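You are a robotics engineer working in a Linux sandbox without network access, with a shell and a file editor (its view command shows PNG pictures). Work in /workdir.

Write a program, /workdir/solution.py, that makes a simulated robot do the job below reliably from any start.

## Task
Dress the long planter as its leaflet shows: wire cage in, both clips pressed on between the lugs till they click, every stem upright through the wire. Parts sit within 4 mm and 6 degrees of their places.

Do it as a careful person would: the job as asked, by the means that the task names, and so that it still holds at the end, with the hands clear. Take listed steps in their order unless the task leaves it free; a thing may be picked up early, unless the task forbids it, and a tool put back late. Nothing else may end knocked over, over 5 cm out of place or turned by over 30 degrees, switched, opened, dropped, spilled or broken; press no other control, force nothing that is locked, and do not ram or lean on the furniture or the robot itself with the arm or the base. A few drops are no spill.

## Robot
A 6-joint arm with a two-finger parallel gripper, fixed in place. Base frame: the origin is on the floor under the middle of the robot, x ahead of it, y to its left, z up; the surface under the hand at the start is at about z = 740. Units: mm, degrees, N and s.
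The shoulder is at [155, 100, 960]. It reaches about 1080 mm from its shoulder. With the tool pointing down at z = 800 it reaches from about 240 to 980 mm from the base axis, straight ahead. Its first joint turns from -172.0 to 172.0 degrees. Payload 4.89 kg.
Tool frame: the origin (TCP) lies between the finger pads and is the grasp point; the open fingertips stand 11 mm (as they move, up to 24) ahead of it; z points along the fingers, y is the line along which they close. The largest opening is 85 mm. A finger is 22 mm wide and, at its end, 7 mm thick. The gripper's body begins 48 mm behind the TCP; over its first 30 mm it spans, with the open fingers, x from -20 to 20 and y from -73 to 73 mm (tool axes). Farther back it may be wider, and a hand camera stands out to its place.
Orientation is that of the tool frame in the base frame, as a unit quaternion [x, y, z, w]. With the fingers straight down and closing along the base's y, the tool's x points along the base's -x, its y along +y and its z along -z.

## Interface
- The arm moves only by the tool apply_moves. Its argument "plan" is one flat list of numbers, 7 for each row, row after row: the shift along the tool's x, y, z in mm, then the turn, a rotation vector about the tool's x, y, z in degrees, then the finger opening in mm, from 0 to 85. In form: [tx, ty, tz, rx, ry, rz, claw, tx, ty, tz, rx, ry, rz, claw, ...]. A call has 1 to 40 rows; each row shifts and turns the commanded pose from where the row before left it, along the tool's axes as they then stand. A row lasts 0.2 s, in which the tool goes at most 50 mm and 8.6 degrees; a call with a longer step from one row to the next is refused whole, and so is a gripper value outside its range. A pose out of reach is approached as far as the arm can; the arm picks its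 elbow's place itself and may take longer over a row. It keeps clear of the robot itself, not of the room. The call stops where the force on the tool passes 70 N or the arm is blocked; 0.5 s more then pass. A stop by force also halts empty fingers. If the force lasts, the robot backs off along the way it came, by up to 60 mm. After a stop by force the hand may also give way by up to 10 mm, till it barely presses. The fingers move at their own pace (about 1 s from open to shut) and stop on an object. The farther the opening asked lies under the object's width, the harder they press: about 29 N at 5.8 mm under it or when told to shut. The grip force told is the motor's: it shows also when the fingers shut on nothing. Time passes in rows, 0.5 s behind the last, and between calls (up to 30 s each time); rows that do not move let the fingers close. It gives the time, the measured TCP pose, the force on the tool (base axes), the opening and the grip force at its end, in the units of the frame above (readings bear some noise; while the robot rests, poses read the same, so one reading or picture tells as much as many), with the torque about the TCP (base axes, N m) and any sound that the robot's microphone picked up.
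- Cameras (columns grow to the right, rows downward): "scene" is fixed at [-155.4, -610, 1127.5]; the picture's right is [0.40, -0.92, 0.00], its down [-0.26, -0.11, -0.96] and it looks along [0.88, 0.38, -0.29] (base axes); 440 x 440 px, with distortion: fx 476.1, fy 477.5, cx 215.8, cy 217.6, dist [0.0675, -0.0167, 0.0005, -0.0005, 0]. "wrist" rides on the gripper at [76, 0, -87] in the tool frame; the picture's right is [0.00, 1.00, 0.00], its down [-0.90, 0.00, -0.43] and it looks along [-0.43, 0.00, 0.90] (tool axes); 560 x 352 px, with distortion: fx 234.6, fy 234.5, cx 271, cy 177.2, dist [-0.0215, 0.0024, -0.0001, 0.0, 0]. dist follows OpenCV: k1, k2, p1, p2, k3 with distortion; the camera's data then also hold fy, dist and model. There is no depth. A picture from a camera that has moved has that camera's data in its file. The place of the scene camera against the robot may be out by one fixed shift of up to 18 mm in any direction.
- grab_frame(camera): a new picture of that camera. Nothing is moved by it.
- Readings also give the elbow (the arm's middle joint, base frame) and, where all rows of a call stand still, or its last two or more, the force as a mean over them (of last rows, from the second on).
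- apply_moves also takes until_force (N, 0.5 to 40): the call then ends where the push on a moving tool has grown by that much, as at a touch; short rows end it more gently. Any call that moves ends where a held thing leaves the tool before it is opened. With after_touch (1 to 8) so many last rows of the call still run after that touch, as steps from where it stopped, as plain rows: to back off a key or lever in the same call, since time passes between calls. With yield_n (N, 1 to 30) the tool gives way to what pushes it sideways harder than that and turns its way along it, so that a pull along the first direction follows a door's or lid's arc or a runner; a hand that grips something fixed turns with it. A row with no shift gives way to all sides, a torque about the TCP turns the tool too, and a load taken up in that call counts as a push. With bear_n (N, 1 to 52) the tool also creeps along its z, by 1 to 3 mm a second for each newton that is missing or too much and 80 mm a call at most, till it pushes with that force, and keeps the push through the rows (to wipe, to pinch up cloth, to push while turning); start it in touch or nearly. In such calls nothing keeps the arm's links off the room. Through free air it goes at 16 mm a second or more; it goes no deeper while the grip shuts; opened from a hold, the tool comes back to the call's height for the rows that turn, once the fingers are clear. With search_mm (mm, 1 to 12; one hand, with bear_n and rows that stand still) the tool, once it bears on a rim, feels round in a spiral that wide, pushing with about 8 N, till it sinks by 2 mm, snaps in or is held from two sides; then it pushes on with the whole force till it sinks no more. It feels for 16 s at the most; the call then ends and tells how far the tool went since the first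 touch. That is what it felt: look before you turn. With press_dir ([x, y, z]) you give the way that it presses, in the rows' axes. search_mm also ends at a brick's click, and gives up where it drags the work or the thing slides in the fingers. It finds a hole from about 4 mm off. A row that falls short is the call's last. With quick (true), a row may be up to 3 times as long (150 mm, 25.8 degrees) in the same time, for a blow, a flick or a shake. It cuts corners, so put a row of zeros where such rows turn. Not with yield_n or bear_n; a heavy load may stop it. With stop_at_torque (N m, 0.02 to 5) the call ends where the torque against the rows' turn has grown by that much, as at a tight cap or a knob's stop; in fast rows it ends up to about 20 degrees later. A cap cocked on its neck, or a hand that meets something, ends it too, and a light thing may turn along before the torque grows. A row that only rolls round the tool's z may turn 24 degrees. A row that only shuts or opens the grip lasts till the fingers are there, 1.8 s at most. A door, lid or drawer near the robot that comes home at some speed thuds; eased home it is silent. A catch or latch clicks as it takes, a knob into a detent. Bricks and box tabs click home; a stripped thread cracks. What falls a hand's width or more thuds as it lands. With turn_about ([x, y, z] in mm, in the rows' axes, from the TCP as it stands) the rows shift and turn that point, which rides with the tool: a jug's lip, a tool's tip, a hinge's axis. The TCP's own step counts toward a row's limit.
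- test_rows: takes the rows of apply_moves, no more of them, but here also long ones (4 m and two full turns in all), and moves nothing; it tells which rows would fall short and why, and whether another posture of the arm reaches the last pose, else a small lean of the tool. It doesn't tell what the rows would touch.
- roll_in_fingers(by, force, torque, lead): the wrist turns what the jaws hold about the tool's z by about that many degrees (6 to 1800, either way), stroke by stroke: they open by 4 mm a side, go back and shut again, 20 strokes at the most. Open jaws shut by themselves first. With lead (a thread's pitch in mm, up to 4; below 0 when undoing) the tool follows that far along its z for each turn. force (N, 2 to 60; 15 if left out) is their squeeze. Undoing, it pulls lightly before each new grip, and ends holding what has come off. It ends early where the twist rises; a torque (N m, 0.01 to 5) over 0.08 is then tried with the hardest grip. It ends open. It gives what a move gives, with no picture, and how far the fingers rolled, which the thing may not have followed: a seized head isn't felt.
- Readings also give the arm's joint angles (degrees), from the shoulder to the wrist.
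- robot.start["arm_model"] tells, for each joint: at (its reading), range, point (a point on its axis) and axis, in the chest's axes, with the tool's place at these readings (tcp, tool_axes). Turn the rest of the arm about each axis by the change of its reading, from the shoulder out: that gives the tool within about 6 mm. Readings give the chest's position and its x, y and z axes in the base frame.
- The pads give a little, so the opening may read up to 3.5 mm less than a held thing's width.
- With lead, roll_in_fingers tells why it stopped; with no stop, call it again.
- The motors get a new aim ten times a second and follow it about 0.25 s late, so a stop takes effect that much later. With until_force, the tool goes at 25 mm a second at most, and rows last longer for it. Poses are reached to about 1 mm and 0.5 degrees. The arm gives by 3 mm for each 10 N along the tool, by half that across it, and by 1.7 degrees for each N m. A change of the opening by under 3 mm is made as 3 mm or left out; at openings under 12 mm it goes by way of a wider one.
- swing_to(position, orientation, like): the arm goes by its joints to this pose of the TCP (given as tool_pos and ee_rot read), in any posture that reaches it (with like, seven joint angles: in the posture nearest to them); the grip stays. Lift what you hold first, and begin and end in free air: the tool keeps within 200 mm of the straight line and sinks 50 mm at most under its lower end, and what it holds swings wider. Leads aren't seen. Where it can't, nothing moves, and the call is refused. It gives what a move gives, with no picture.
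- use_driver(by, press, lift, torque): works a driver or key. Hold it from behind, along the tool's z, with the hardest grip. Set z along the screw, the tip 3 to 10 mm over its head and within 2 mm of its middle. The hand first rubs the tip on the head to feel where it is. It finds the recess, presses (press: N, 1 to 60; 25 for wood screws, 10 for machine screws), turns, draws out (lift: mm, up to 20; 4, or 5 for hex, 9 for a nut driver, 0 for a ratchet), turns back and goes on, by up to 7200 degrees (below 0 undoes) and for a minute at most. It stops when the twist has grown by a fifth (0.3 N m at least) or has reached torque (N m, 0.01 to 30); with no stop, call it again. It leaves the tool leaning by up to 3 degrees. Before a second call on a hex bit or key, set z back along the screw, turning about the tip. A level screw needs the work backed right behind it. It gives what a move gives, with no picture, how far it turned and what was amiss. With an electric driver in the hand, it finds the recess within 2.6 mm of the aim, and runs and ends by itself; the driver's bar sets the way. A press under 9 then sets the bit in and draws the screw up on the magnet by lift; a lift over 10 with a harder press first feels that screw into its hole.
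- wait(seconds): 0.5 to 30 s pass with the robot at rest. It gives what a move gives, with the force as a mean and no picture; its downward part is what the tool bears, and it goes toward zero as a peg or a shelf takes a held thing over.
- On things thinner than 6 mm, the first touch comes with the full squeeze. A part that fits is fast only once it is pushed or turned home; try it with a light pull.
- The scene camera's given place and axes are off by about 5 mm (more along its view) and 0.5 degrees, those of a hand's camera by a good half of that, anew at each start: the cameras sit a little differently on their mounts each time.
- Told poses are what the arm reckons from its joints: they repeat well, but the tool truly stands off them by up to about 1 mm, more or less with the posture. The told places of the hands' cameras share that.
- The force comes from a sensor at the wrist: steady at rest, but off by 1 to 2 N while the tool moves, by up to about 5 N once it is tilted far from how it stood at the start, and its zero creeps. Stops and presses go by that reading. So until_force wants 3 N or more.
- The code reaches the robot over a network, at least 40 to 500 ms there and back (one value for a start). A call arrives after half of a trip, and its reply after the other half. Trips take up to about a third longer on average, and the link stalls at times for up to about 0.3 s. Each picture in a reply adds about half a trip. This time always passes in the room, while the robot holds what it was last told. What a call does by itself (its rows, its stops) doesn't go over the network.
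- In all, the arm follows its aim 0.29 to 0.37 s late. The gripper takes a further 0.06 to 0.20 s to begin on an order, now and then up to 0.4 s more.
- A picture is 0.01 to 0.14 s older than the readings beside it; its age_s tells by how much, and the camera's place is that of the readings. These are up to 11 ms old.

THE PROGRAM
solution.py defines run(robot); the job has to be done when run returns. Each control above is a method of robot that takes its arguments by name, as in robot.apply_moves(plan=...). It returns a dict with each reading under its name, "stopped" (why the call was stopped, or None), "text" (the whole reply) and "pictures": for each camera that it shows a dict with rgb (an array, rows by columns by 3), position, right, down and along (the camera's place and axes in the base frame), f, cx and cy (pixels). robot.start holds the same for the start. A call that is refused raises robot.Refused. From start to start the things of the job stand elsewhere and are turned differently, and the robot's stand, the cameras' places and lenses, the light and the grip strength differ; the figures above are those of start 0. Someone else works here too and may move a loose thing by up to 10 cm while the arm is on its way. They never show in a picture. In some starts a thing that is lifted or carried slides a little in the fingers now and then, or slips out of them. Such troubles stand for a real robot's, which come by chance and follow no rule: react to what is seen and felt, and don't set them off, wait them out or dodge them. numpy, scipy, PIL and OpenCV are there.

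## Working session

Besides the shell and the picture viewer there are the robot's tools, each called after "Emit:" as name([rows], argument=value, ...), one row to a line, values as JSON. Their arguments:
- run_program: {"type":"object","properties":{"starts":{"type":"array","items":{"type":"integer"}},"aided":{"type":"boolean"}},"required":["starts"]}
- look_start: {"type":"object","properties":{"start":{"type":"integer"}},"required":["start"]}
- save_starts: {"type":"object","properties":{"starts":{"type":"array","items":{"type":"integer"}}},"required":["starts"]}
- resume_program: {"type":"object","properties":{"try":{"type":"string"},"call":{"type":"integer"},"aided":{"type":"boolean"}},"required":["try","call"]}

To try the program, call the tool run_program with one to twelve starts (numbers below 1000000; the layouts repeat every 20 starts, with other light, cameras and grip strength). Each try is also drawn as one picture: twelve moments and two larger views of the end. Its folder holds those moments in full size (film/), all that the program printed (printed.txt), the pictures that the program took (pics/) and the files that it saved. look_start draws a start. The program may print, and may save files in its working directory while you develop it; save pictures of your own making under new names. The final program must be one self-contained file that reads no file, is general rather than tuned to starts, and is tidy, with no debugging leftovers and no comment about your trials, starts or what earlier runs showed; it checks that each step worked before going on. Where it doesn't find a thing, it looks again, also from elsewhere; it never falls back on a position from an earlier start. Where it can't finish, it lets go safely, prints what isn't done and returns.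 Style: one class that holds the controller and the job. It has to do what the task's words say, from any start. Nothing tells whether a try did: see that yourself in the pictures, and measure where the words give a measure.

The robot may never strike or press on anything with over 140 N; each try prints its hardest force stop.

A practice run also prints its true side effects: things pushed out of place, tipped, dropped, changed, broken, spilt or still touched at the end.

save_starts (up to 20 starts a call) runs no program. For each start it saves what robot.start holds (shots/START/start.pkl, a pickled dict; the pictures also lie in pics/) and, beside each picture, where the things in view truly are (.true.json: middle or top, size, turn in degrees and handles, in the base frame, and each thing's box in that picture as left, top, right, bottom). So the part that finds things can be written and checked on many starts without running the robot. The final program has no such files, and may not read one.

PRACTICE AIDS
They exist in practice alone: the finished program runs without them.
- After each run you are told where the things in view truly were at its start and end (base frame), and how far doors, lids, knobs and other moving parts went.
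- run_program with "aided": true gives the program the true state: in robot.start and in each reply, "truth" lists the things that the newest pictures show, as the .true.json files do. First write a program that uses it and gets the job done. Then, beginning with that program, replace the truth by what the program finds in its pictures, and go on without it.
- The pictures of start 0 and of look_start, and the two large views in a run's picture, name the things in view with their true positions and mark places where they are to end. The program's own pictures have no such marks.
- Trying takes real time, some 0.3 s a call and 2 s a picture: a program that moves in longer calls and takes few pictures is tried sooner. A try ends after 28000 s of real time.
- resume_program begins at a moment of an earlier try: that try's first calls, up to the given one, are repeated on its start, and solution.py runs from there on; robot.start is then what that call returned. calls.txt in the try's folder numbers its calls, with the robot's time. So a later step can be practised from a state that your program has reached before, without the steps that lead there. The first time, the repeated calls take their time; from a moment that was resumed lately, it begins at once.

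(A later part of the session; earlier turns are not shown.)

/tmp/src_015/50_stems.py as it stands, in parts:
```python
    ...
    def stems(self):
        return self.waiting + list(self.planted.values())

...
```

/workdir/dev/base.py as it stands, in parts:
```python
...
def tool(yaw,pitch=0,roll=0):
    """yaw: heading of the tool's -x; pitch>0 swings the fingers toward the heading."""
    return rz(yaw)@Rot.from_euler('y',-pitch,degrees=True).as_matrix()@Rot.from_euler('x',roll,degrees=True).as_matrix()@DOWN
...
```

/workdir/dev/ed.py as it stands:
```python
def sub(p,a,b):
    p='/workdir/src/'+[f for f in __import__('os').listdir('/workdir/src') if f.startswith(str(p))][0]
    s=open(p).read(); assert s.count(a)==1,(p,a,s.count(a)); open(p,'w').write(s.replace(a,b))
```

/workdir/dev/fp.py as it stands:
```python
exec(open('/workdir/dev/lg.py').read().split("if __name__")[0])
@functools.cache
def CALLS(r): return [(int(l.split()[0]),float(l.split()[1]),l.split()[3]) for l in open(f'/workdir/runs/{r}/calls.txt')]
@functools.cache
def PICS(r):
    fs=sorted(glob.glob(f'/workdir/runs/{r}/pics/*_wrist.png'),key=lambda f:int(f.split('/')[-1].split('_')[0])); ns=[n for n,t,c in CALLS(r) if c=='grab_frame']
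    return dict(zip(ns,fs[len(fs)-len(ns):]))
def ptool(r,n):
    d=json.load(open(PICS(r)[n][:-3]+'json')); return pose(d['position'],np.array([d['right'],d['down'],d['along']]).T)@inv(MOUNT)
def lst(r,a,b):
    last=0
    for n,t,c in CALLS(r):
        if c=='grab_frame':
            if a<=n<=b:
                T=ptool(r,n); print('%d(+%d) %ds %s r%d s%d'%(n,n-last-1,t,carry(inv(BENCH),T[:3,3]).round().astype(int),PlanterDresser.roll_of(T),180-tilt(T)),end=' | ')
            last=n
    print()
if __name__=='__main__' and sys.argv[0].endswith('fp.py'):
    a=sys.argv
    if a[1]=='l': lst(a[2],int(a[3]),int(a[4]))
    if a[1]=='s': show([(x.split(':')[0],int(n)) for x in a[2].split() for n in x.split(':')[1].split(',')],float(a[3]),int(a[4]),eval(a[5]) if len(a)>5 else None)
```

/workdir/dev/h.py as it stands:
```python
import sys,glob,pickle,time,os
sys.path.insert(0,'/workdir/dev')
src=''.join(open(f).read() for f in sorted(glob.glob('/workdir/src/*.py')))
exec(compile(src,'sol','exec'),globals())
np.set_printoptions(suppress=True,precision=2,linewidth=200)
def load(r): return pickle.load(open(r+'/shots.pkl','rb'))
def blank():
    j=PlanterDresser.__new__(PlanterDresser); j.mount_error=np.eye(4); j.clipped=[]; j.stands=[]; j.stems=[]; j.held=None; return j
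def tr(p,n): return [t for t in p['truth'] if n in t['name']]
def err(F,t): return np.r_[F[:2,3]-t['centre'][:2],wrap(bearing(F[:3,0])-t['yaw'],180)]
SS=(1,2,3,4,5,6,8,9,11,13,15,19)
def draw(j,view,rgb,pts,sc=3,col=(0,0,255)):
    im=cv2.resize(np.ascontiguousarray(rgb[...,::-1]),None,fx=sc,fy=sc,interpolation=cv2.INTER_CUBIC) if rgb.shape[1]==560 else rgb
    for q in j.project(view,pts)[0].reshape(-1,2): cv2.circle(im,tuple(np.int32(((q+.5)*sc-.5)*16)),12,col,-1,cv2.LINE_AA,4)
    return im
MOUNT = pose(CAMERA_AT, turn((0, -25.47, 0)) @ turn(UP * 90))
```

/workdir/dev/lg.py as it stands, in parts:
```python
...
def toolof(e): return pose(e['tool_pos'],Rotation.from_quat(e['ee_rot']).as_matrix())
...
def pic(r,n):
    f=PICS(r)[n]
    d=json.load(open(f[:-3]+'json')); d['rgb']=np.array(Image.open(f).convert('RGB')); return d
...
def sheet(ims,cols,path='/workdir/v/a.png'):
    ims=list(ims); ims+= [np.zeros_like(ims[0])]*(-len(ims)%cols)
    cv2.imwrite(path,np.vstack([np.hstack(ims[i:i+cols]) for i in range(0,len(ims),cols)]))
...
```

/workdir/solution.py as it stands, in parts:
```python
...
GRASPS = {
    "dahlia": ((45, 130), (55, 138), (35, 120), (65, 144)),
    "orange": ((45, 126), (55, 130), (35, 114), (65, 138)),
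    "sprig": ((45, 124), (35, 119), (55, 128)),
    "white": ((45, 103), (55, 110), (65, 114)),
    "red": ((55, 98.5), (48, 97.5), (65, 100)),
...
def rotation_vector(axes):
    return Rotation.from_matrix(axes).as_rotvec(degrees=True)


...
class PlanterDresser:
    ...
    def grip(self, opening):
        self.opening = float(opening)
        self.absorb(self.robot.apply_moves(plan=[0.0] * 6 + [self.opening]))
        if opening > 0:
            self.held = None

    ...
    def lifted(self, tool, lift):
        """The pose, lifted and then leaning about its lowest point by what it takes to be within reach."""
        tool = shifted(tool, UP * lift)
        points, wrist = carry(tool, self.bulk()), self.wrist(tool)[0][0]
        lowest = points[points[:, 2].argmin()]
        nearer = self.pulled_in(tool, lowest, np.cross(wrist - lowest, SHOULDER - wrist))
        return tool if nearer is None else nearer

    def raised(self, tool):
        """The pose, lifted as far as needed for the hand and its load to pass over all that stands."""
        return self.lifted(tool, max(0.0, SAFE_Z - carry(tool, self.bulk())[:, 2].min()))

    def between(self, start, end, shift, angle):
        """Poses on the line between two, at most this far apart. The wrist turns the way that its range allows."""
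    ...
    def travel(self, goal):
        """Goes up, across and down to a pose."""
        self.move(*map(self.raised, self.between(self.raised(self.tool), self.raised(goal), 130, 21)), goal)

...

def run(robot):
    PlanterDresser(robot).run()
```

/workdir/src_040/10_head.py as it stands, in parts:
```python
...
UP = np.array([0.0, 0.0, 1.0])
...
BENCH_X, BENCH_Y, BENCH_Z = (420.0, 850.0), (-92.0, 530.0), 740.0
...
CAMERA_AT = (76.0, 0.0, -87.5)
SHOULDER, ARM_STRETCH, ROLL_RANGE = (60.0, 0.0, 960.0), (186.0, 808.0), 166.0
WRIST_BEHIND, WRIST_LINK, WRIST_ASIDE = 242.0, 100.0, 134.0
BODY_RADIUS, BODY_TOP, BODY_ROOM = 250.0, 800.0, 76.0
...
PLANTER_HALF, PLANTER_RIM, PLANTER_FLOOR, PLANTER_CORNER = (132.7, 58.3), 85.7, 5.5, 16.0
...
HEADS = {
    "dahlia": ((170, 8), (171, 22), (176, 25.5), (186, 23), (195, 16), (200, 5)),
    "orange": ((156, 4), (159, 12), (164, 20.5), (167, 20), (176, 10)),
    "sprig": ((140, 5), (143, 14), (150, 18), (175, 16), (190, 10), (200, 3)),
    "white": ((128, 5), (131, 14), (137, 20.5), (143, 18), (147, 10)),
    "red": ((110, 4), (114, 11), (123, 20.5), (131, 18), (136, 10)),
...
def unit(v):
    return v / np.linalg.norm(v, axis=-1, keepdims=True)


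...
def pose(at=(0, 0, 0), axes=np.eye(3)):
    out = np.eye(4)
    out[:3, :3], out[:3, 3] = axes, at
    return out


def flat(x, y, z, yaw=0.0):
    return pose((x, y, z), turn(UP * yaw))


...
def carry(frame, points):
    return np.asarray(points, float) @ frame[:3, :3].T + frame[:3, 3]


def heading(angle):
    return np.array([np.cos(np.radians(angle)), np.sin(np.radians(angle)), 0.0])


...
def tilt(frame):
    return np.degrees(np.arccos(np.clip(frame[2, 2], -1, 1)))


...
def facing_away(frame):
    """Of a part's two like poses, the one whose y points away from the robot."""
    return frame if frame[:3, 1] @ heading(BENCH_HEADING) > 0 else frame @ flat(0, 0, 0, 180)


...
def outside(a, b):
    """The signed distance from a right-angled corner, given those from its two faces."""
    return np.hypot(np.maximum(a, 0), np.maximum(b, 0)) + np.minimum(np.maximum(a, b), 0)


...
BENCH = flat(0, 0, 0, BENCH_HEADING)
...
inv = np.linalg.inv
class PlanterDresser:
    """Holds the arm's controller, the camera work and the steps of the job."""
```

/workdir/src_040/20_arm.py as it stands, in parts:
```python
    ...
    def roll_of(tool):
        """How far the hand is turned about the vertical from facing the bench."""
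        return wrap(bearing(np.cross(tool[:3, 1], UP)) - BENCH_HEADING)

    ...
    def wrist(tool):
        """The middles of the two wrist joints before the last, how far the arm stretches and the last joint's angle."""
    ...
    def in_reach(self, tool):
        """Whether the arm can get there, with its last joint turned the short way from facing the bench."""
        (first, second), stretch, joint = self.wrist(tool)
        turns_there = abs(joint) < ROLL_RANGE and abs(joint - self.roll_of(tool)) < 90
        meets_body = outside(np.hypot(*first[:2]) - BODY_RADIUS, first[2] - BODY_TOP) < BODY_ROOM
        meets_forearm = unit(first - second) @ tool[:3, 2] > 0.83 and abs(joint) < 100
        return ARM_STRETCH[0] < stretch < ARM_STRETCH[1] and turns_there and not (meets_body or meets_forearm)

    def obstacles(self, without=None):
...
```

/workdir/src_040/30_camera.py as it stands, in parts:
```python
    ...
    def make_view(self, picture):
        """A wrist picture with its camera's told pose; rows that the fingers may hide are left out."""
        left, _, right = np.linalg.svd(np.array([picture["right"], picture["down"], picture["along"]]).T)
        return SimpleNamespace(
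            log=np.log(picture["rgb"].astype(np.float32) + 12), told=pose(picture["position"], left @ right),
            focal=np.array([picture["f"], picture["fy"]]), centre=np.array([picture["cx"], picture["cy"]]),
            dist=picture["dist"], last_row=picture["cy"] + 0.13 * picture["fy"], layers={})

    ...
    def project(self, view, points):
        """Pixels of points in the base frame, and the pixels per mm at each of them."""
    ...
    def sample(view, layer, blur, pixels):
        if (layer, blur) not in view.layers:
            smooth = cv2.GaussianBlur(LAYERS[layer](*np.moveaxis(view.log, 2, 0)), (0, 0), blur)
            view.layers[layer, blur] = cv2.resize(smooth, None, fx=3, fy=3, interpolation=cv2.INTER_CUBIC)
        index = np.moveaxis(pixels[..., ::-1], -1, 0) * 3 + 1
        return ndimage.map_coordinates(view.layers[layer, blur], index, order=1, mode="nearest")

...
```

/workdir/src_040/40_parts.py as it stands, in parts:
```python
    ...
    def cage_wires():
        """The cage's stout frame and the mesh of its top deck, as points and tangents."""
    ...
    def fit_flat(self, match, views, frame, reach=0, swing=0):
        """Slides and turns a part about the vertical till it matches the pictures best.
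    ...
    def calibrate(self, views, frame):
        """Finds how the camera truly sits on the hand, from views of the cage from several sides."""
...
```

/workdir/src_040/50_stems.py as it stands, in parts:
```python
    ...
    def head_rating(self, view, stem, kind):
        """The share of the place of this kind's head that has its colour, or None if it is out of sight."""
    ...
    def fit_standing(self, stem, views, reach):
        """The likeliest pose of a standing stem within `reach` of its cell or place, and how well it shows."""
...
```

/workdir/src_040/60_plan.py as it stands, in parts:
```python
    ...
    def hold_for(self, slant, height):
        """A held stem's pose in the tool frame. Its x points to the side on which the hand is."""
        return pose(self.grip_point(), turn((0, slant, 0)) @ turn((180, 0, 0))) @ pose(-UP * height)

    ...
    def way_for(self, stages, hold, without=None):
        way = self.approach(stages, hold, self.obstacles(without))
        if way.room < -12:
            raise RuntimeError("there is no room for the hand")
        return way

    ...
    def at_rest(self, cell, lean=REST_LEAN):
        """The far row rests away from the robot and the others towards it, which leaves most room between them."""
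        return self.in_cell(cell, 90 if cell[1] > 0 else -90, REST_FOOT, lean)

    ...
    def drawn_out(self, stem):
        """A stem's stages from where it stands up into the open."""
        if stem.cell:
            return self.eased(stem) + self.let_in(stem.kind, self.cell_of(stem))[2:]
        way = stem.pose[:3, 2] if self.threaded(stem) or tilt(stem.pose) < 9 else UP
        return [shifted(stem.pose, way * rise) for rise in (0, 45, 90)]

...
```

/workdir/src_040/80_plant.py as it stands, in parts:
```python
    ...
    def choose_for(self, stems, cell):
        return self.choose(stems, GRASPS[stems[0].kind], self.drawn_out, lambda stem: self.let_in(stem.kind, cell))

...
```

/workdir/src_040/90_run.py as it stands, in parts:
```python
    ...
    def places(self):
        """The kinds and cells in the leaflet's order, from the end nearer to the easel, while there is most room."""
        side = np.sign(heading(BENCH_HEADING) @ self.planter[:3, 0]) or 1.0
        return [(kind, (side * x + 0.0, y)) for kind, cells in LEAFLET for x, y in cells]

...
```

```bash
cd /workdir; cat > dev/t73.py <<'E'
exec(open('/workdir/dev/fp.py').read().split("if __name__")[0])
def rebuild(r,cage0,planter,cal=(4,6,8,10,12)):
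    j=blank(); j.wires=j.cage_wires()
    views=[j.make_view(pic(r,n)) for n in cal]
    j.spare=j.calibrate(views,facing_away(flat(cage0[0],cage0[1],BENCH_Z,cage0[2])))
    j.planter=facing_away(flat(planter[0],planter[1],BENCH_Z,planter[2])); j.cage=j.planter@pose(UP*PLANTER_FLOOR); j.clipped=[1,-1]
    return j
def fill(j,upto):
    j.stems=[]
    for kind,cell in j.places()[:upto]:
        j.stems.append(SimpleNamespace(kind=kind,cell=cell,pose=j.at_rest(cell,3.5),missed=[]))
if sys.argv[0].endswith('t73.py'):
    r='040_start98'
    j=rebuild(r,(517,-204,-136),(628,-300,-140)); fill(j,12)
    views=[j.make_view(pic(r,n)) for n in (339,342,344,346,348)]
    j.cage=j.fit_flat(j.cage_match,views,j.cage)[0]
    s=j.stems[-1]; print(s.cell)
    for k in range(2,6):
        f=j.fit_standing(s,views[:k],6); print(k,f.clear,j.debug,(inv(j.cage)@f.pose)[:2,3]-s.cell,tilt(f.pose))
    f=j.fit_standing(s,views,24); print('wide',f.clear,j.debug,(inv(j.cage)@f.pose)[:2,3]-s.cell,tilt(f.pose))
    print([j.head_rating(v,s.pose,'red') for v in views])
    ims=[]
    for v,n in zip(views,(339,342,344,346,348)):
        low,high=HEADS['red'][0][0],HEADS['red'][-1][0]
        spots=[(0,0,0)]+[radius*heading(a) for radius in (5,10) for a in range(0,360,45)]
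        P=carry(s.pose,np.array(spots)+UP*min((low+high)/2,low+18)); px=j.project(v,P)[0]
        print(n,np.round(-j.sample(v,'wire',1.0,px),2)[::2],np.round(j.sample(v,'yellow',1.0,px),2)[::2])
        im=draw(j,v,pic(r,n)['rgb'],np.vstack([P,carry(s.pose,np.arange(0,110,10)[:,None]*UP)]),col=(0,255,255))
        c=(j.project(v,carry(s.pose,UP*80))[0]*3).astype(int); x,y=np.clip(c-200,0,(1680-400,1056-400)); ims.append(im[y:y+400,x:x+400])
    sheet(ims,3)
E
python3 dev/t73.py
```

```text
Traceback (most recent call last):
  File "/workdir/dev/t73.py", line 1, in <module>
    exec(open('/workdir/dev/fp.py').read().split("if __name__")[0])
    ~~~~^^^^^^^^^^^^^^^^^^^^^^^^^^^^^^^^^^^^^^^^^^^^^^^^^^^^^^^^^^^
  File "<string>", line 1
    exec(open('/workdir/dev/lg.py').read().split("
                                                 ^
SyntaxError: unterminated string literal (detected at line 1)
```

View /workdir/v/a.png

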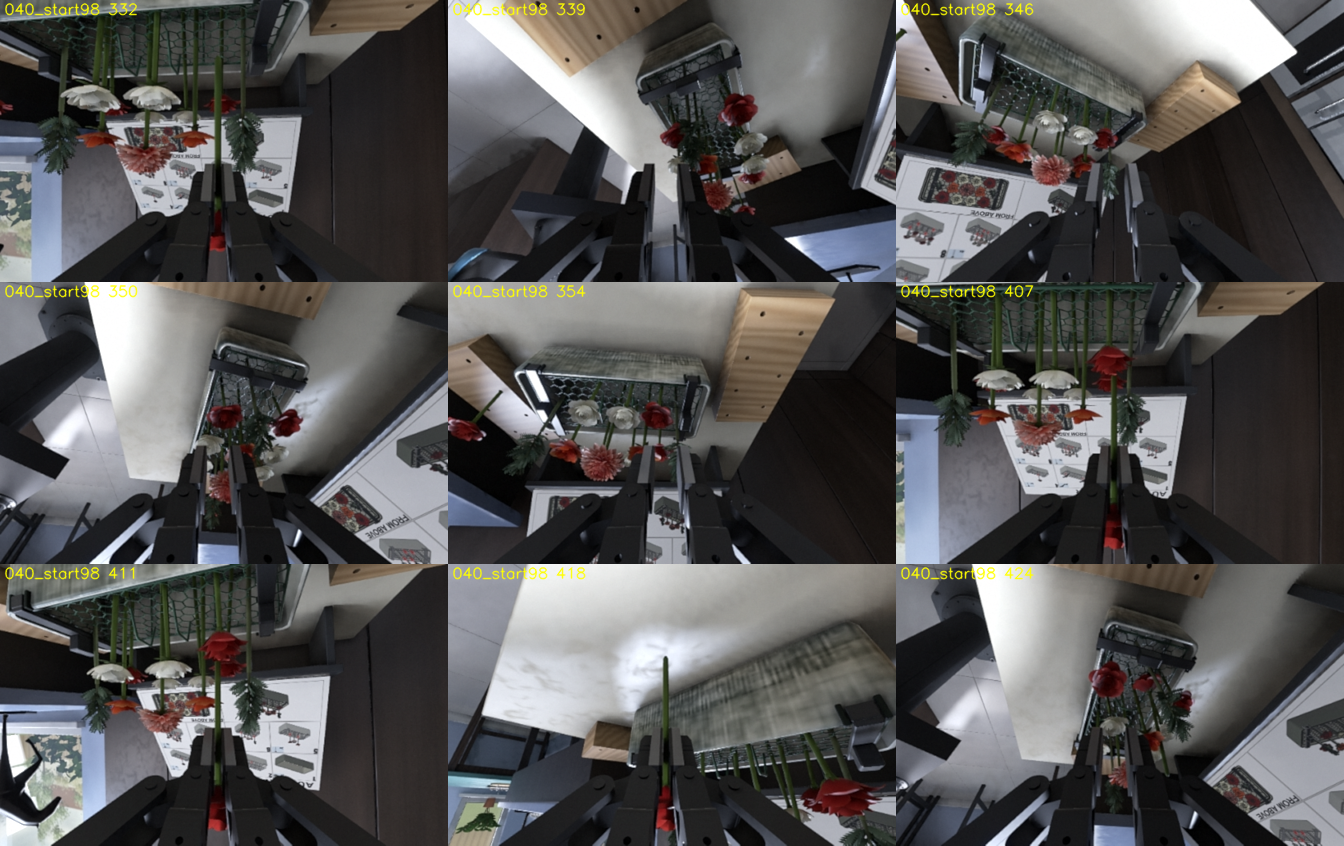

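```bash
cd /workdir; sed -i "1s/.*/exec(open('\/workdir\/dev\/fp.py').read())/" dev/t73.py; python3 dev/t73.py
```

```text
(np.float64(-67.5), -39.0)
2 False (array([0.26, 0.  ]), array([30.,  0.]), np.float64(44.73739883726649)) [-0.6  -3.13] 5.8112954431225985
3 False (array([0.24, 0.  , 0.33]), array([30.,  3., 28.]), np.float64(2.563315432836057)) [-0.22 -1.85] 4.763761258876102
4 True (array([0.24, 0.  , 0.33, 0.19]), array([30.,  3., 28.,  2.]), np.float64(2.0641244897110247)) [-0.39 -1.84] 4.958578660503115
5 True (array([0.23, 0.  , 0.33, 0.23, 0.12]), array([30.,  8., 28.,  3., 28.]), np.float64(1.9853544207720533)) [-0.04 -1.86] 4.958942188454287
wide True (array([0.23, 0.  , 0.33, 0.23, 0.12]), array([30.,  8., 28.,  3., 28.]), np.float64(1.9853544207720533)) [-0.04 -1.86] 4.958942188454287
[np.float64(0.23529411764705882), np.float64(0.35294117647058826), np.float64(0.23529411764705882), np.float64(0.17647058823529413), np.float64(0.23529411764705882)]
339 [0.85 0.71 1.06 0.66 0.23 0.39 1.25 0.24 0.  ] [-0.08 -0.1  -0.07 -0.04 -0.   -0.04 -0.01 -0.01  0.01]
342 [1.08 1.17 1.13 0.24 0.84 0.96 1.16 0.21 1.04] [0.21 0.04 0.08 0.6  0.3  0.02 0.04 0.4  0.28]
344 [ 0.77  0.6   0.9   0.66  0.19  0.5   1.24  0.42 -0.05] [-0.07 -0.09 -0.07 -0.01 -0.04  0.02 -0.03  0.08 -0.02]
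346 [0.51 0.33 0.78 0.59 0.59 0.34 1.24 0.52 0.01] [-0.11 -0.07 -0.09 -0.11 -0.06 -0.03 -0.04 -0.11 -0.08]
348 [ 0.91  0.33  0.67  0.86  0.34  0.39  1.04  0.37 -0.07] [-0.08 -0.1  -0.1  -0.04 -0.04 -0.1  -0.02  0.07 -0.04]
```

View /workdir/v/a.png

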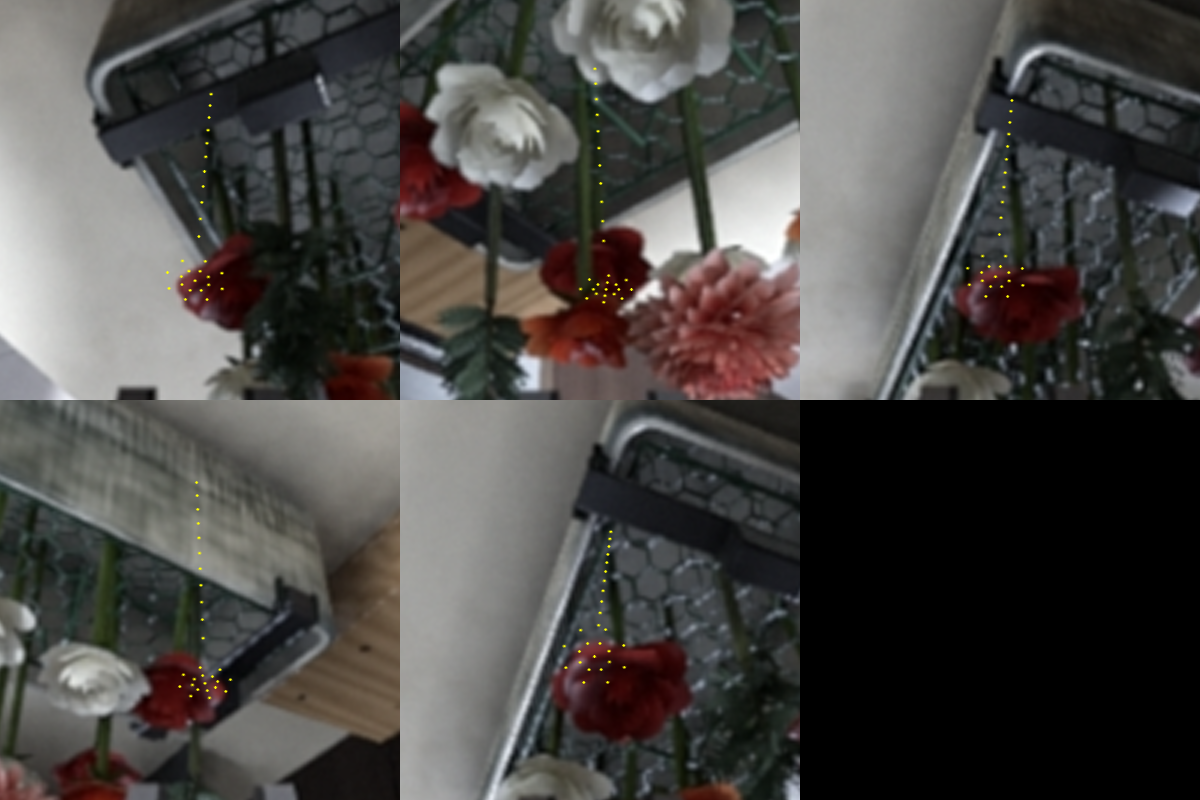

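```bash
cd /workdir; python3 dev/fp.py l 040_start93 296 320; sed -n '301,309p' runs/040_start93/calls.txt | tr '\n' ';'; echo; for s in 97 99; do python3 dev/fp.py l 040_start$s 296 335; done; for s in 94 96 101; do echo $s; python3 dev/fp.py l 040_start$s 180 310 | tr '|' '\n' | awk '{split($1,a,"[(+)]"); if (a[3]>2) print}' | tr '\n' '|'; echo; done;  python3 dev/lg.py d 039_start19 464 470 white | cut -c1-260
```

```text
299(+5) 925s [656 319 992] r-44 s20 | 301(+1) 929s [585 242 991] r14 s32 | 303(+1) 937s [465 -51 991] r45 s31 | 305(+1) 942s [464  91 990] r-44 s31 | 309(+3) 959s [465 -52 990] r45 s32 | 311(+1) 963s [464  90 990] r-44 s32 | 318(+6) 986s [591 133 953] r6 s55 | 
301 929.0 s grab_frame;302 937.6 s apply_moves;303 937.8 s grab_frame;304 942.2 s apply_moves;305 942.4 s grab_frame;306 948.9 s apply_moves;307 952.8 s apply_moves;308 958.8 s apply_moves;309 959.0 s grab_frame;
296(+6) 879s [726 327 955] r-90 s54 | 302(+5) 897s [685 355 991] r-44 s20 | 304(+1) 900s [614 278 991] r14 s32 | 306(+1) 909s [475 -58 990] r44 s32 | 308(+1) 913s [476  84 990] r-45 s31 | 312(+3) 928s [476 -60 990] r45 s32 | 314(+1) 932s [476  83 991] r-44 s32 | 321(+6) 955s [618 169 952] r8 s62 | 328(+6) 977s [679 117 990] r120 s19 | 331(+2) 987s [731 258 991] r-134 s31 | 333(+1) 996s [534  89 990] r-44 s32 | 335(+1) 1000s [533 -53 990] r45 s32 | 
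297(+5) 884s [646 335 991] r-44 s19 | 299(+1) 887s [574 258 991] r14 s32 | 301(+1) 896s [451 -64 990] r44 s31 | 303(+1) 900s [451  78 990] r-44 s32 | 307(+3) 915s [451 -64 990] r44 s31 | 309(+1) 920s [452  79 991] r-44 s31 | 316(+6) 939s [590 135 951] r19 s62 | 323(+6) 962s [701  63 990] r134 s31 | 326(+2) 971s [676 253 990] r-119 s32 | 328(+1) 980s [509  82 990] r-44 s31 | 330(+1) 984s [509 -61 989] r45 s31 | 
94
180(+5) 561s [594 219 990] r-45 s32 | 196(+9) 612s [702  90 990] r-45 s32 | 205(+6) 647s [734 237 963] r118 s45 | 211(+5) 667s [732 139 990] r90 s32 | 224(+6) 713s [620 274 960] r-38 s51 | 231(+6) 737s [615 153 990] r74 s32 | 244(+6) 786s [729 183 961] r119 s48 | 250(+5) 806s [697  98 990] r74 s32 | 263(+6) 849s [614 202 959] r29 s53 | 270(+6) 871s [638 105 989] r89 s32 | 283(+6) 923s [735 314 954] r-98 s55 | 289(+5) 943s [704 352 990] r-59 s20 | 302(+6) 987s [715 144 954] r87 s54 | 308(+5) 1007s [674 116 990] r44 s20 |
96
185(+6) 520s [579 240 990] r44 s32 | 198(+6) 566s [715 223 963] r-118 s44 | 204(+5) 584s [712 320 990] r-89 s32 | 220(+9) 624s [634 497 991] r-45 s32 | 229(+6) 653s [597 197 959] r7 s53 | 236(+6) 676s [704 122 989] r134 s32 | 252(+6) 729s [711 267 963] r-119 s44 | 258(+5) 746s [679 361 991] r-74 s32 | 271(+6) 786s [596 253 961] r-30 s61 | 278(+6) 806s [621 304 990] r-90 s20 | 291(+6) 856s [718 137 951] r106 s68 | 298(+6) 876s [684 108 991] r59 s20 |
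101
 191(+6) 564s [660 305 981] r-8 s34 | 197(+5) 583s [596 226 989] r45 s32 | 213(+9) 634s [653 328 990] r44 s32 | 222(+6) 659s [739 211 963] r-119 s45 | 228(+5) 677s [734 308 990] r-90 s32 | 241(+6) 721s [621 178 959] r18 s53 | 248(+6) 743s [619 292 990] r-75 s32 | 261(+6) 787s [732 256 962] r-118 s44 | 267(+5) 805s [699 350 990] r-74 s32 | 280(+6) 847s [615 238 960] r-9 s52 | 287(+6) 871s [697 326 990] r-119 s32 | 301(+6) 927s [740 128 953] r98 s58 | 307(+5) 947s [707  96 990] r59 s20 |
464 travel<look<sweep_bench<find_stray<rec uvz  534.4  -13.7 1071.0 r  25 s 11 F[1 0 0] g14.8   [761 402 819] y-136 t3 [697 199 819] y110 t2 [704 402 819] y-136 t3 [809 139 749] y10 t85
465 snap<look<sweep_bench<find_stray<recov [761 402 819] y-136 t3 [697 199 819] y110 t2 [704 402 819] y-136 t3 [809 139 749] y10 t85
466 travel<look<sweep_bench<find_stray<rec uvz  595.9  -32.3 1076.7 r  80 s  6 F[1 0 0] g14.8   [761 402 819] y-136 t3 [697 199 819] y110 t2 [704 402 819] y-136 t3 [809 139 749] y10 t85
467 snap<look<sweep_bench<find_stray<recov [761 402 819] y-136 t3 [697 199 819] y110 t2 [704 402 819] y-136 t3 [809 139 749] y10 t85
468 travel<measure_stray<find_stray<recove uvz  792.7  218.0  990.2 r -80 s 16 F[1 1 1] g14.8   [761 402 819] y-136 t3 [697 199 819] y110 t2 [704 402 819] y-136 t3 [809 139 749] y10 t85
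469 snap<measure_stray<find_stray<recover< [761 402 819] y-136 t3 [697 199 819] y110 t2 [704 402 819] y-136 t3 [809 139 749] y10 t85
470 travel<measure_stray<find_stray<recove uvz  702.5  141.6  990.5 r  -0 s 21 F[1 1 0] g14.8   [761 402 819] y-136 t3 [697 199 819] y110 t2 [704 402 819] y-136 t3 [809 139 749] y10 t85
```

```bash
cd /workdir; grep -h -o "^.*held thing left" runs/0[23]*/printed.txt runs/0[23]*/out.txt 2>/dev/null | wc -l; for f in runs/0[234]*/out.txt runs/032*/printed.txt runs/040*/printed.txt; do grep -o "\(the [a-z]* stem at [-0-9., ]*\|the [a-z]* clip\|setting the cage in\): the arm was stopped: stopped in row [0-9]*: the held" $f | sed "s|^|$(echo $f | cut -d/ -f2) |; s/: the arm was stopped: stopped in//; s/: the held//"; done | tr '\n' ';'; python3 dev/lg.py d 039_start19 440 452 white | cut -c1-300 | sed 's/<plant<persist<dress//; s/stopped in row/row/'
```

```text
34
022_start23 the first clip row 7;022_start25 the first clip row 10;022_start26 the red stem at 67.5, -39 row 13;022_start29 the first clip row 9;024_start29 the white stem at -22.5, 39 row 1;024_start34 the white stem at 22.5, 39 row 6;024_start35 the sprig stem at 90, 0 row 29;024_start35 the white stem at 22.5, 39 row 4;024_start37 the second clip row 9;025_start40 the white stem at -22.5, 39 row 1;025_start44 the white stem at 22.5, -39 row 23;025_start47 the dahlia stem at 0, 0 row 20;025_start47 the white stem at 22.5, -39 row 21;026_start54 the second clip row 4;026_start55 the orange stem at -45, 0 row 8;026_start57 the dahlia stem at 0, 0 row 25;026_start57 the red stem at -67.5, -39 row 15;026_start58 the first clip row 11;038_start6 the orange stem at -45, 0 row 5;038_start8 the dahlia stem at 0, 0 row 7;038_start8 the orange stem at -45, 0 row 7;039_start0 the orange stem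 at -45, 0 row 14;039_start19 the dahlia stem at 0, 0 row 8;039_start19 the white stem at 22.5, -39 row 6;039_start6 the first clip row 9;032_start83 the dahlia stem at 0, 0 row 27;032_start83 the white stem at 22.5, -39 row 23;032_start89 the white stem at -22.5, 39 row 31;040_start101 the white stem at 22.5, 39 row 6;040_start94 the white stem at -22.5, 39 row 6;040_start96 the white stem at 22.5, -39 row 7;040_start98 the red stem at -67.5, -39 row 17;440 travel<measure_stem<next_stem<next_ste uvz  574.2  -49.4  989.7 r  45 s 32 F[1 0 0] g14.8   [761 402 819] y-136 t3 [697 199 819] y110 t2 [704 402 819] y-136 t3 [635  14 819] y-131 t3
441 snap<measure_stem<next_stem<next_stem< [761 402 819] y-136 t3 [697 199 819] y110 t2 [704 402 819] y-136 t3 [635  14 819] y-131 t3
442 travel<take_stem<fetch<plant<persist<d uvz  693.2   42.9  968.8 r-157 s 43 F[1 0 0] g14.8   [761 402 819] y-136 t3 [697 199 819] y110 t2 [704 402 819] y-136 t3 [635  14 819] y-131 t3
443 feel<take_stem<fetch<plant<persist<dre uvz  675.3   33.9  888.0 r-157 s 43 F[ 1 -1  0] g14.8   [761 402 819] y-136 t3 [697 199 819] y110 t2 [704 402 819] y-136 t3 [635  14 819] y-131 t3
444 feel<take_stem<fetch<plant<persist<dre uvz  649.5   21.8  858.1 r-157 s 44 F[ 1 -1  1] g14.8   [761 402 819] y-136 t3 [697 199 819] y110 t2 [704 402 819] y-136 t3 [635  14 819] y-131 t3
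445 grip<take_stem<fetch<plant<persist<dre uvz  649.5   21.8  858.1 r-157 s 44 F[ 2 -1  1] g4.8   [761 402 819] y-136 t3 [697 199 819] y110 t2 [704 402 819] y-136 t3 [635  14 819] y-131 t3
446 take_stem<fetch    uvz  645.2   24.6  946.9 r-157 s 43 F[ 0 -1 -1] g0.0 row 6: the held thing left the tool; the commande  [761 402 819] y-136 t3 [697 199 819] y110 t2 [704 402 819] y-136 t3 [762  86 769] y-32 t94
447 grip<let_go<put_down<persist<dress     uvz  645.2   24.7  947.0 r-157 s 43 F[ 1 -1  0] g14.8   [761 402 819] y-136 t3 [697 199 819] y110 t2 [704 402 819] y-136 t3 [809 139 749] y10 t85
448 let_go<put_down<persist<dress          uvz  675.4   39.9  983.8 r-157 s 43 F[ 1  0 -1] g14.8   [761 402 819] y-136 t3 [697 199 819] y110 t2 [704 402 819] y-136 t3 [809 139 749] y10 t85
449 let_go<put_down<persist<dress          uvz  675.6   39.8 1039.0 r-157 s 43 F[ 1 -1  0] g14.8   [761 402 819] y-136 t3 [697 199 819] y110 t2 [704 402 819] y-136 t3 [809 139 749] y10 t85
450 travel<measure_stem<recover<next_stem< uvz  569.4   78.7  990.7 r -45 s 32 F[2 2 1] g14.8   [761 402 819] y-136 t3 [697 199 819] y110 t2 [704 402 819] y-136 t3 [809 139 749] y10 t85
451 snap<measure_stem<recover<next_stem<pl [761 402 819] y-136 t3 [697 199 819] y110 t2 [704 402 819] y-136 t3 [809 139 749] y10 t85
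452 travel<measure_stem<recover<next_stem< uvz  569.2  -50.1  990.8 r  45 s 32 F[1 0 0] g14.8   [761 402 819] y-136 t3 [697 199 819] y110 t2 [704 402 819] y-136 t3 [809 139 749] y10 t85
```

```bash
cd /workdir; cat > dev/t74.py <<'E'
exec(open('/workdir/dev/t73.py').read())
for r,cage0,pl,reds in (('040_start93',(505,-199,-138),(613,-321,-133),((393,-364),(434,-406))),('040_start97',(497,-195,-135),(656,-317,-134),((394,-379),(439,-415))),('040_start99',(500,-194,-135),(618,-306,-131),((375,-364),(419,-402)))):
    j=rebuild(r,cage0,pl); fill(j,11)
    for p in reds: j.stems.append(SimpleNamespace(kind='red',cell=None,pose=flat(*p,745),missed=[]))
    s=j.stems[-2]; cell=j.places()[11][1]
    for k in range(2):
        _,g,rooms=j.choose_for([s],cell); s.missed.append(g)
        w=j.way_for(j.drawn_out(s),j.hold_for(*g),s); print(r,cell,g,np.round(rooms),w.side)
        for T in w.leaving[::-1]+w.carrying[1:]:
            (a,b),st,jt=j.wrist(T)
            print('   ',carry(inv(BENCH),T[:3,3]).round(),'r%d'%j.roll_of(T),'st%d j%d'%(st,jt),'body %d'%outside(np.hypot(*a[:2])-BODY_RADIUS,a[2]-BODY_TOP),'fore %.2f'%(unit(a-b)@T[:3,2]),a.round(),b.round())
E
python3 dev/t74.py
```

```text
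040_start93 (np.float64(67.5), -39.0) (55, 98.5) [31.  6.] 132
    [475.  54. 944.] r-29 st191 j-13 body 203 fore 0.32 [ 177. -145. 1004.] [ 281.  -60. 1004.]
    [475.  54. 914.] r-29 st186 j-13 body 173 fore 0.32 [ 177. -145.  974.] [281. -60. 974.]
    [475.  54. 884.] r-29 st186 j-13 body 143 fore 0.32 [ 177. -145.  944.] [281. -60. 944.]
    [490.  40. 870.] r-23 st186 j-5 body 127 fore 0.14 [ 156. -156.  928.] [270. -86. 928.]
    [503.  30. 860.] r-17 st187 j1 body 116 fore -0.04 [ 138. -165.  917.] [ 259. -107.  917.]
    [517.  21. 849.] r-3 st186 j17 body 109 fore -0.39 [ 103. -174.  910.] [ 233. -142.  910.]
    [517.  24. 894.] r-11 st188 j7 body 151 fore -0.19 [ 126. -176.  952.] [ 251. -129.  952.]
    [517.  23. 939.] r-7 st186 j12 body 198 fore -0.29 [ 114. -175.  998.] [ 242. -136.  998.]
040_start93 (np.float64(67.5), -39.0) (65, 100) [30.  6.] 150
    [476. -15. 931.] r30 st186 j95 body 242 fore -0.91 [  13. -161. 1042.] [ 141. -199. 1042.]
    [477. -17. 901.] r32 st188 j100 body 219 fore -0.90 [  10. -172. 1019.] [ 138. -209. 1019.]
    [478. -19. 871.] r34 st193 j104 body 195 fore -0.90 [   7. -183.  995.] [ 136. -220.  995.]
    [494.  -6. 861.] r32 st186 j90 body 164 fore -0.91 [  20. -182.  965.] [ 151. -210.  965.]
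    [506.   3. 854.] r30 st187 j78 body 139 fore -0.90 [  30. -184.  939.] [ 162. -205.  939.]
    [517.  15. 847.] r14 st188 j38 body 78 fore -0.80 [  55. -170.  879.] [ 188. -174.  879.]
    [518.  12. 892.] r26 st187 j62 body 153 fore -0.89 [  42. -187.  953.] [ 175. -200.  953.]
    [518.  12. 937.] r24 st186 j58 body 191 fore -0.88 [  43. -183.  992.] [ 177. -195.  992.]
040_start97 (np.float64(67.5), -39.0) (65, 100) [30.  6.] 150
    [486. -23. 931.] r28 st187 j88 body 230 fore -0.91 [  14. -167. 1031.] [ 143. -203. 1031.]
    [487. -25. 901.] r30 st190 j93 body 208 fore -0.91 [  11. -177. 1008.] [ 140. -213. 1008.]
    [488. -27. 871.] r32 st196 j97 body 185 fore -0.90 [   9. -188.  985.] [ 138. -223.  985.]
    [503. -13. 861.] r28 st186 j79 body 146 fore -0.90 [  24. -182.  946.] [ 155. -208.  946.]
    [514.  -2. 854.] r20 st186 j53 body 103 fore -0.87 [  39. -176.  903.] [ 172. -192.  903.]
    [528.   6. 847.] r14 st203 j37 body 78 fore -0.80 [  55. -186.  878.] [ 189. -190.  878.]
    [528.   6. 892.] r14 st189 j37 body 123 fore -0.80 [  55. -186.  923.] [ 189. -190.  923.]
    [528.   6. 937.] r14 st186 j37 body 168 fore -0.80 [  55. -186.  968.] [ 189. -190.  968.]
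040_start97 (np.float64(67.5), -39.0) (55, 98.5) [30.  6.] 134
    [483. -16. 944.] r23 st189 j69 body 254 fore -0.80 [  31. -161. 1055.] [ 163. -185. 1055.]
    [485.  42. 914.] r-27 st188 j-9 body 172 fore 0.24 [ 168. -154.  972.] [278. -77. 972.]
    [485.  42. 884.] r-27 st188 j-9 body 142 fore 0.24 [ 168. -154.  942.] [278. -77. 942.]
    [501.  28. 870.] r-21 st190 j-2 body 127 fore 0.06 [ 148. -166.  927.] [ 267. -103.  927.]
    [513.  17. 860.] r-11 st188 j8 body 117 fore -0.22 [ 119. -174.  918.] [ 246. -131.  918.]
    [528.  11. 849.] r-1 st197 j19 body 111 fore -0.44 [  99. -188.  911.] [ 230. -161.  911.]
    [528.  11. 894.] r-1 st191 j19 body 156 fore -0.44 [  99. -188.  956.] [ 230. -161.  956.]
    [528.  11. 939.] r-1 st196 j19 body 201 fore -0.44 [  99. -188. 1001.] [ 230. -161. 1001.]
040_start99 (np.float64(67.5), -39.0) (55, 98.5) [27.  6.] 116
    [465.  45. 944.] r-33 st188 j-16 body 204 fore 0.38 [ 177. -141. 1005.] [ 280.  -55. 1005.]
    [466.  47. 914.] r-35 st191 j-19 body 175 fore 0.43 [ 186. -142.  976.] [287. -54. 976.]
    [466.  47. 884.] r-35 st190 j-19 body 145 fore 0.43 [ 186. -142.  946.] [287. -54. 946.]
    [480.  31. 870.] r-29 st186 j-10 body 128 fore 0.25 [ 163. -152.  929.] [274. -77. 929.]
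    [492.  22. 860.] r-25 st189 j-5 body 117 fore 0.13 [ 150. -161.  917.] [267. -96. 917.]
    [505.  14. 849.] r-19 st193 j1 body 106 fore -0.03 [ 134. -170.  906.] [ 257. -116.  906.]
    [505.  14. 894.] r-21 st189 j0 body 151 fore 0.02 [ 141. -171.  951.] [ 262. -114.  951.]
    [505.  14. 939.] r-19 st188 j1 body 196 fore -0.03 [ 134. -170.  996.] [ 257. -116.  996.]
040_start99 (np.float64(67.5), -39.0) (65, 100) [28.  6.] 166
    [463. -28. 931.] r31 st192 j104 body 255 fore -0.90 [   3. -156. 1055.] [ 128. -203. 1055.]
    [464. -30. 901.] r33 st192 j108 body 231 fore -0.90 [  -1. -168. 1031.] [ 125. -214. 1031.]
    [466. -32. 871.] r35 st196 j111 body 206 fore -0.89 [  -4. -180. 1007.] [ 122. -225. 1007.]
    [482. -21. 861.] r35 st195 j103 body 184 fore -0.90 [   8. -187.  984.] [ 137. -223.  984.]
    [494. -11. 854.] r33 st188 j91 body 159 fore -0.91 [  18. -184.  960.] [ 149. -214.  960.]
    [506.  -2. 847.] r31 st190 j80 body 134 fore -0.90 [  28. -186.  934.] [ 160. -209.  934.]
    [506.  -2. 892.] r31 st189 j80 body 179 fore -0.90 [  28. -186.  979.] [ 160. -209.  979.]
    [506.  -2. 937.] r31 st199 j80 body 224 fore -0.90 [  28. -186. 1024.] [ 160. -209. 1024.]
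```

```bash
cd /workdir; grep -l "fell short" runs/0[234]*/out.txt runs/0[234]*/printed.txt | tr '\n' ' '; cat > dev/t75.py <<'E'
exec(open('/workdir/dev/lg.py').read())
P=[]
for d in sorted(glob.glob('/workdir/runs/0[123]*/log.pkl')):
    r=d.split('/')[-2]
    L=pickle.load(open(d,'rb'))
    for i,e in enumerate(L):
        if e['tool_pos']:
            T=toolof(e); (a,b),st,jt=PlanterDresser.wrist(T)
            if st<215: P.append((st,unit(a-b)@T[:3,2],jt,a[2],np.hypot(*(a-SHOULDER)[:2]),180-tilt(T),r,e['n']))
print(len(P))
A=np.array([p[:6] for p in P])
for lo,hi in ((-1,-.88),(-.88,-.8),(-.8,-.6),(-.6,-.3),(-.3,0),(0,.3),(.3,1)):
    S=A[(A[:,1]>=lo)&(A[:,1]<hi)]
    if len(S): print(lo,hi,len(S),'st min',np.sort(S[:,0])[:5].round(),'j',S[:,2].min().round(),S[:,2].max().round(),'z',S[:,3].min().round(),S[:,3].max().round(),'rad',S[:,4].min().round())
for p in sorted(P,key=lambda p:p[1])[:14]: print(np.round(p[:6],2),p[6:])
E
python3 dev/t75.py
```

```text
runs/024_start33/out.txt runs/025_start40/out.txt runs/025_start42/out.txt runs/025_start47/out.txt runs/025_start48/out.txt runs/025_start51/out.txt runs/026_start53/out.txt runs/026_start57/out.txt runs/026_start59/out.txt runs/027_start65/out.txt runs/027_start68/out.txt runs/027_start69/out.txt runs/027_start71/out.txt runs/028_start74/out.txt runs/028_start79/out.txt runs/030_start75/out.txt runs/030_start80/out.txt runs/037_start3/out.txt runs/039_start15/out.txt runs/032_start83/printed.txt runs/032_start91/printed.txt runs/040_start93/printed.txt runs/040_start97/printed.txt runs/040_start99/printed.txt 2219
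-0.88 -0.8 1 st min [208.] j 78.0 78.0 z 990.0 990.0 rad 206.0
-0.8 -0.6 14 st min [151. 153. 172. 173. 174.] j 21.0 71.0 z 892.0 1068.0 rad 132.0
-0.6 -0.3 250 st min [145. 145. 145. 145. 145.] j 8.0 29.0 z 876.0 1067.0 rad 136.0
-0.3 0 129 st min [169. 170. 170. 170. 170.] j -1.0 41.0 z 892.0 1060.0 rad 156.0
0 0.3 1825 st min [171. 172. 173. 176. 176.] j -27.0 -1.0 z 854.0 1063.0 rad 171.0
[208.2   -0.8   77.78 990.17 206.    53.77] ('026_start59', 365)
[173.23  -0.79  70.03 994.09 169.84  53.34] ('026_start59', 364)
[ 176.68   -0.79   69.81 1068.17  139.7    53.32] ('026_start59', 363)
[ 174.81   -0.78   62.5  1055.39  146.49   53.98] ('026_start53', 364)
[153.02  -0.77  57.36 988.04 150.43  53.7 ] ('026_start53', 365)
[ 174.57   -0.76   59.22 1057.48  144.82   52.98] ('024_start33', 370)
[ 174.24   -0.75   54.37 1047.03  150.95   53.59] ('026_start57', 445)
[192.1   -0.75  67.45 975.5  191.48  48.69] ('037_start3', 240)
[ 189.2    -0.73   71.48 1053.82  164.31   47.45] ('037_start3', 239)
[ 172.28   -0.71   45.74 1041.22  151.93   52.95] ('026_start63', 362)
[ 151.46   -0.69   43.47 1034.1   132.1    52.87] ('024_start33', 371)
[191.64  -0.69  55.14 925.35 188.48  47.05] ('037_start3', 242)
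[191.72  -0.69  55.14 925.45 188.58  47.05] ('037_start3', 241)
[ 195.43   -0.69   55.3  1016.18  187.18   46.86] ('037_start3', 243)
```

```bash
cd /workdir; cat > dev/t76.py <<'E'
exec(open('/workdir/dev/t73.py').read())
out=[]
for r,cage0,pl,reds in (('040_start93',(505,-199,-138),(613,-321,-133),((393,-364),(434,-406))),('040_start97',(497,-195,-135),(656,-317,-134),((394,-379),(439,-415))),('040_start99',(500,-194,-135),(618,-306,-131),((375,-364),(419,-402)))):
    j=rebuild(r,cage0,pl); fill(j,11)
    for p in reds: j.stems.append(SimpleNamespace(kind='red',cell=None,pose=flat(*p,745),missed=[]))
    s=j.stems[-2]
    for g in GRASPS['red']:
        w=j.way_for(j.drawn_out(s),j.hold_for(*g),s)
        out.append((r[4:]+str(g),[T.round(5).tolist() for T in w.leaving[::-1]+w.carrying[1:]]))
src=''.join(open(f).read() for f in sorted(glob.glob('/workdir/src/*.py')))
open('/workdir/solution.py','w').write(src+'\nWAYS=%r\n'%out+'''
def run(robot):
    j=PlanterDresser(robot); j.opening=15; j.grip(15)
    for name,way in WAYS:
        way=[np.array(T) for T in way]
        try: j.travel(j.lifted(j.raised(way[0]),30))
        except RuntimeError as e: print(name,'travel',e)
        path=[j.tool]
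        for T in way: path+=j.between(path[-1],T,30,10)[1:]
        rows=[[*(inv(a)@b)[:3,3],*rotation_vector((inv(a)@b)[:3,:3]),15] for a,b in zip(path,path[1:])][:40]
        print(name,len(rows),robot.test_rows(plan=np.ravel(rows).tolist())['text'][:330].replace('\\n',' '))
''')
E
python3 dev/t76.py
```

```text
(no output)
```

Emit:
run_program(starts=[93], aided=true)

```text
start 93: the program ran to its end; ended at 24 s after 19 calls; force stops 0; side effects: none; picture: runs/041_start93/film.png
truly, at the start (base frame, mm): long planter middle [612.0, -322.0, 783.0], turned -134.0 degrees; wire cage middle [505.0, -199.0, 790.0], turned -138.0 degrees; tall pink dahlia middle [752.0, -101.0, 845.0], turned -140.0 degrees; tall orange ranunculus middle [793.0, -150.0, 833.0], turned -140.0 degrees; tall orange ranunculus middle [411.0, -470.0, 833.0], turned -136.0 degrees; tall green sprig middle [836.0, -202.0, 845.0], turned -140.0 degrees; tall green sprig middle [458.0, -518.0, 845.0], turned -136.0 degrees; short white ranunculus middle [803.0, -255.0, 819.0], turned -140.0 degrees; short white ranunculus middle [515.0, -489.0, 819.0], turned -136.0 degrees; short white ranunculus middle [766.0, -210.0, 819.0], turned -140.0 degrees; short white ranunculus middle [475.0, -448.0, 819.0], turned -136.0 degrees; short red rose middle [729.0, -165.0, 813.0], turned -140.0 degrees; short red rose middle [434.0, -406.0, 813.0], turned -136.0 degrees; short red rose middle [691.0, -121.0, 813.0], turned -140.0 degrees; short red rose middle [393.0, -364.0, 813.0], turned -136.0 degrees; rim clip middle [659.0, -44.0, 756.0], turned -40.0 degrees
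truly, at the end (base frame, mm): long planter middle [612.0, -322.0, 783.0], turned -134.0 degrees; wire cage middle [505.0, -199.0, 790.0], turned -138.0 degrees; tall pink dahlia middle [752.0, -101.0, 845.0], turned -140.0 degrees; tall orange ranunculus middle [793.0, -150.0, 833.0], turned -140.0 degrees; tall orange ranunculus middle [411.0, -470.0, 833.0], turned -136.0 degrees; tall green sprig middle [836.0, -202.0, 845.0], turned -140.0 degrees; tall green sprig middle [458.0, -518.0, 845.0], turned -136.0 degrees; short white ranunculus middle [803.0, -255.0, 819.0], turned -140.0 degrees; short white ranunculus middle [515.0, -489.0, 819.0], turned -136.0 degrees; short white ranunculus middle [766.0, -210.0, 819.0], turned -140.0 degrees; short white ranunculus middle [475.0, -448.0, 819.0], turned -136.0 degrees; short red rose middle [729.0, -165.0, 813.0], turned -140.0 degrees; short red rose middle [434.0, -406.0, 813.0], turned -136.0 degrees; short red rose middle [691.0, -121.0, 813.0], turned -140.0 degrees; short red rose middle [393.0, -364.0, 813.0], turned -136.0 degrees; rim clip middle [659.0, -44.0, 756.0], turned -40.0 degrees
start93(55, 98.5) 15 every row is in reach
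start93(48, 97.5) 18 every row is in reach
start93(65, 100) 16 every row is in reach
start97(55, 98.5) 18 would fall short: row 5, 6, 7, 8, 9, 10, 11, 12 (row 5: the arm would meet the robot's body; short by 10.0 mm and 8.0 degrees; another posture of the arm reaches the last pose)
start97(48, 97.5) 18 every row is in reach
start97(65, 100) 15 every row is in reach
start99(55, 98.5) 14 every row is in reach
start99(48, 97.5) 14 every row is in reach
start99(65, 100) 15 would fall short: row 8 (row 8: the arm would meet the robot's body; short by 15.0 mm and 1.0 degrees; another posture of the arm reaches the last pose)
```

```bash
cd /workdir; cat > /tmp/e2.py <<'E'
exec(open('/workdir/dev/ed.py').read())
sub(20,'''        meets_forearm = unit(first - second) @ tool[:3, 2] > 0.83 and abs(joint) < 100
        return ARM_STRETCH[0] < stretch < ARM_STRETCH[1] and turns_there and not (meets_body or meets_forearm)
''','''        inward = unit(first - second) @ tool[:3, 2]
        meets_arm = (inward > 0.83 and abs(joint) < 100) or (inward < -0.72 and stretch < ARM_FOLDED)
        return ARM_STRETCH[0] < stretch < ARM_STRETCH[1] and turns_there and not (meets_body or meets_arm)
''')
sub(10,"SHOULDER, ARM_STRETCH, ROLL_RANGE = (60.0, 0.0, 960.0), (186.0, 808.0), 166.0","SHOULDER, ARM_STRETCH, ARM_FOLDED, ROLL_RANGE = (60.0, 0.0, 960.0), (186.0, 808.0), 225.0, 166.0")
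E
python3 /tmp/e2.py; ls shots | tr '\n' ' '; ls shots/1 shots/1/pics; python3 -c "
import json,glob
d=json.load(open(glob.glob('/workdir/shots/1/**/*scene*.true.json',recursive=True)[0])); print(str(d)[:600])"
```

```text
0 1 10 11 12 13 14 15 16 17 18 19 2 3 4 5 6 7 8 9 shots/1:
pics
start.pkl

shots/1/pics:
000_scene.json
000_scene.png
000_scene.true.json
000_wrist.json
000_wrist.png
000_wrist.true.json
{'time_s': 0.0, 'things': [{'name': 'long planter', 'centre': [635.0, -335.0, 783.0], 'size': [270.0, 130.0, 87.0], 'yaw': -127.0, 'tilt': 0, 'foot_top_z': [740.0, 827.0], 'box': [136, 205, 240, 322]}, {'name': 'wire cage', 'centre': [516.0, -211.0, 790.0], 'size': [246.0, 101.0, 100.0], 'yaw': -126.0, 'tilt': 0, 'foot_top_z': [740.0, 840.0], 'box': [246, 226, 318, 348]}, {'name': 'tall pink dahlia', 'centre': [726.0, -76.0, 845.0], 'size': [49.0, 47.0, 199.0], 'yaw': -138.0, 'tilt': 3, 'foot_top_z': [744.0, 946.0], 'box': [184, 253, 226, 367]}, {'name': 'tall orange ranunculus', 'centre': [76
```

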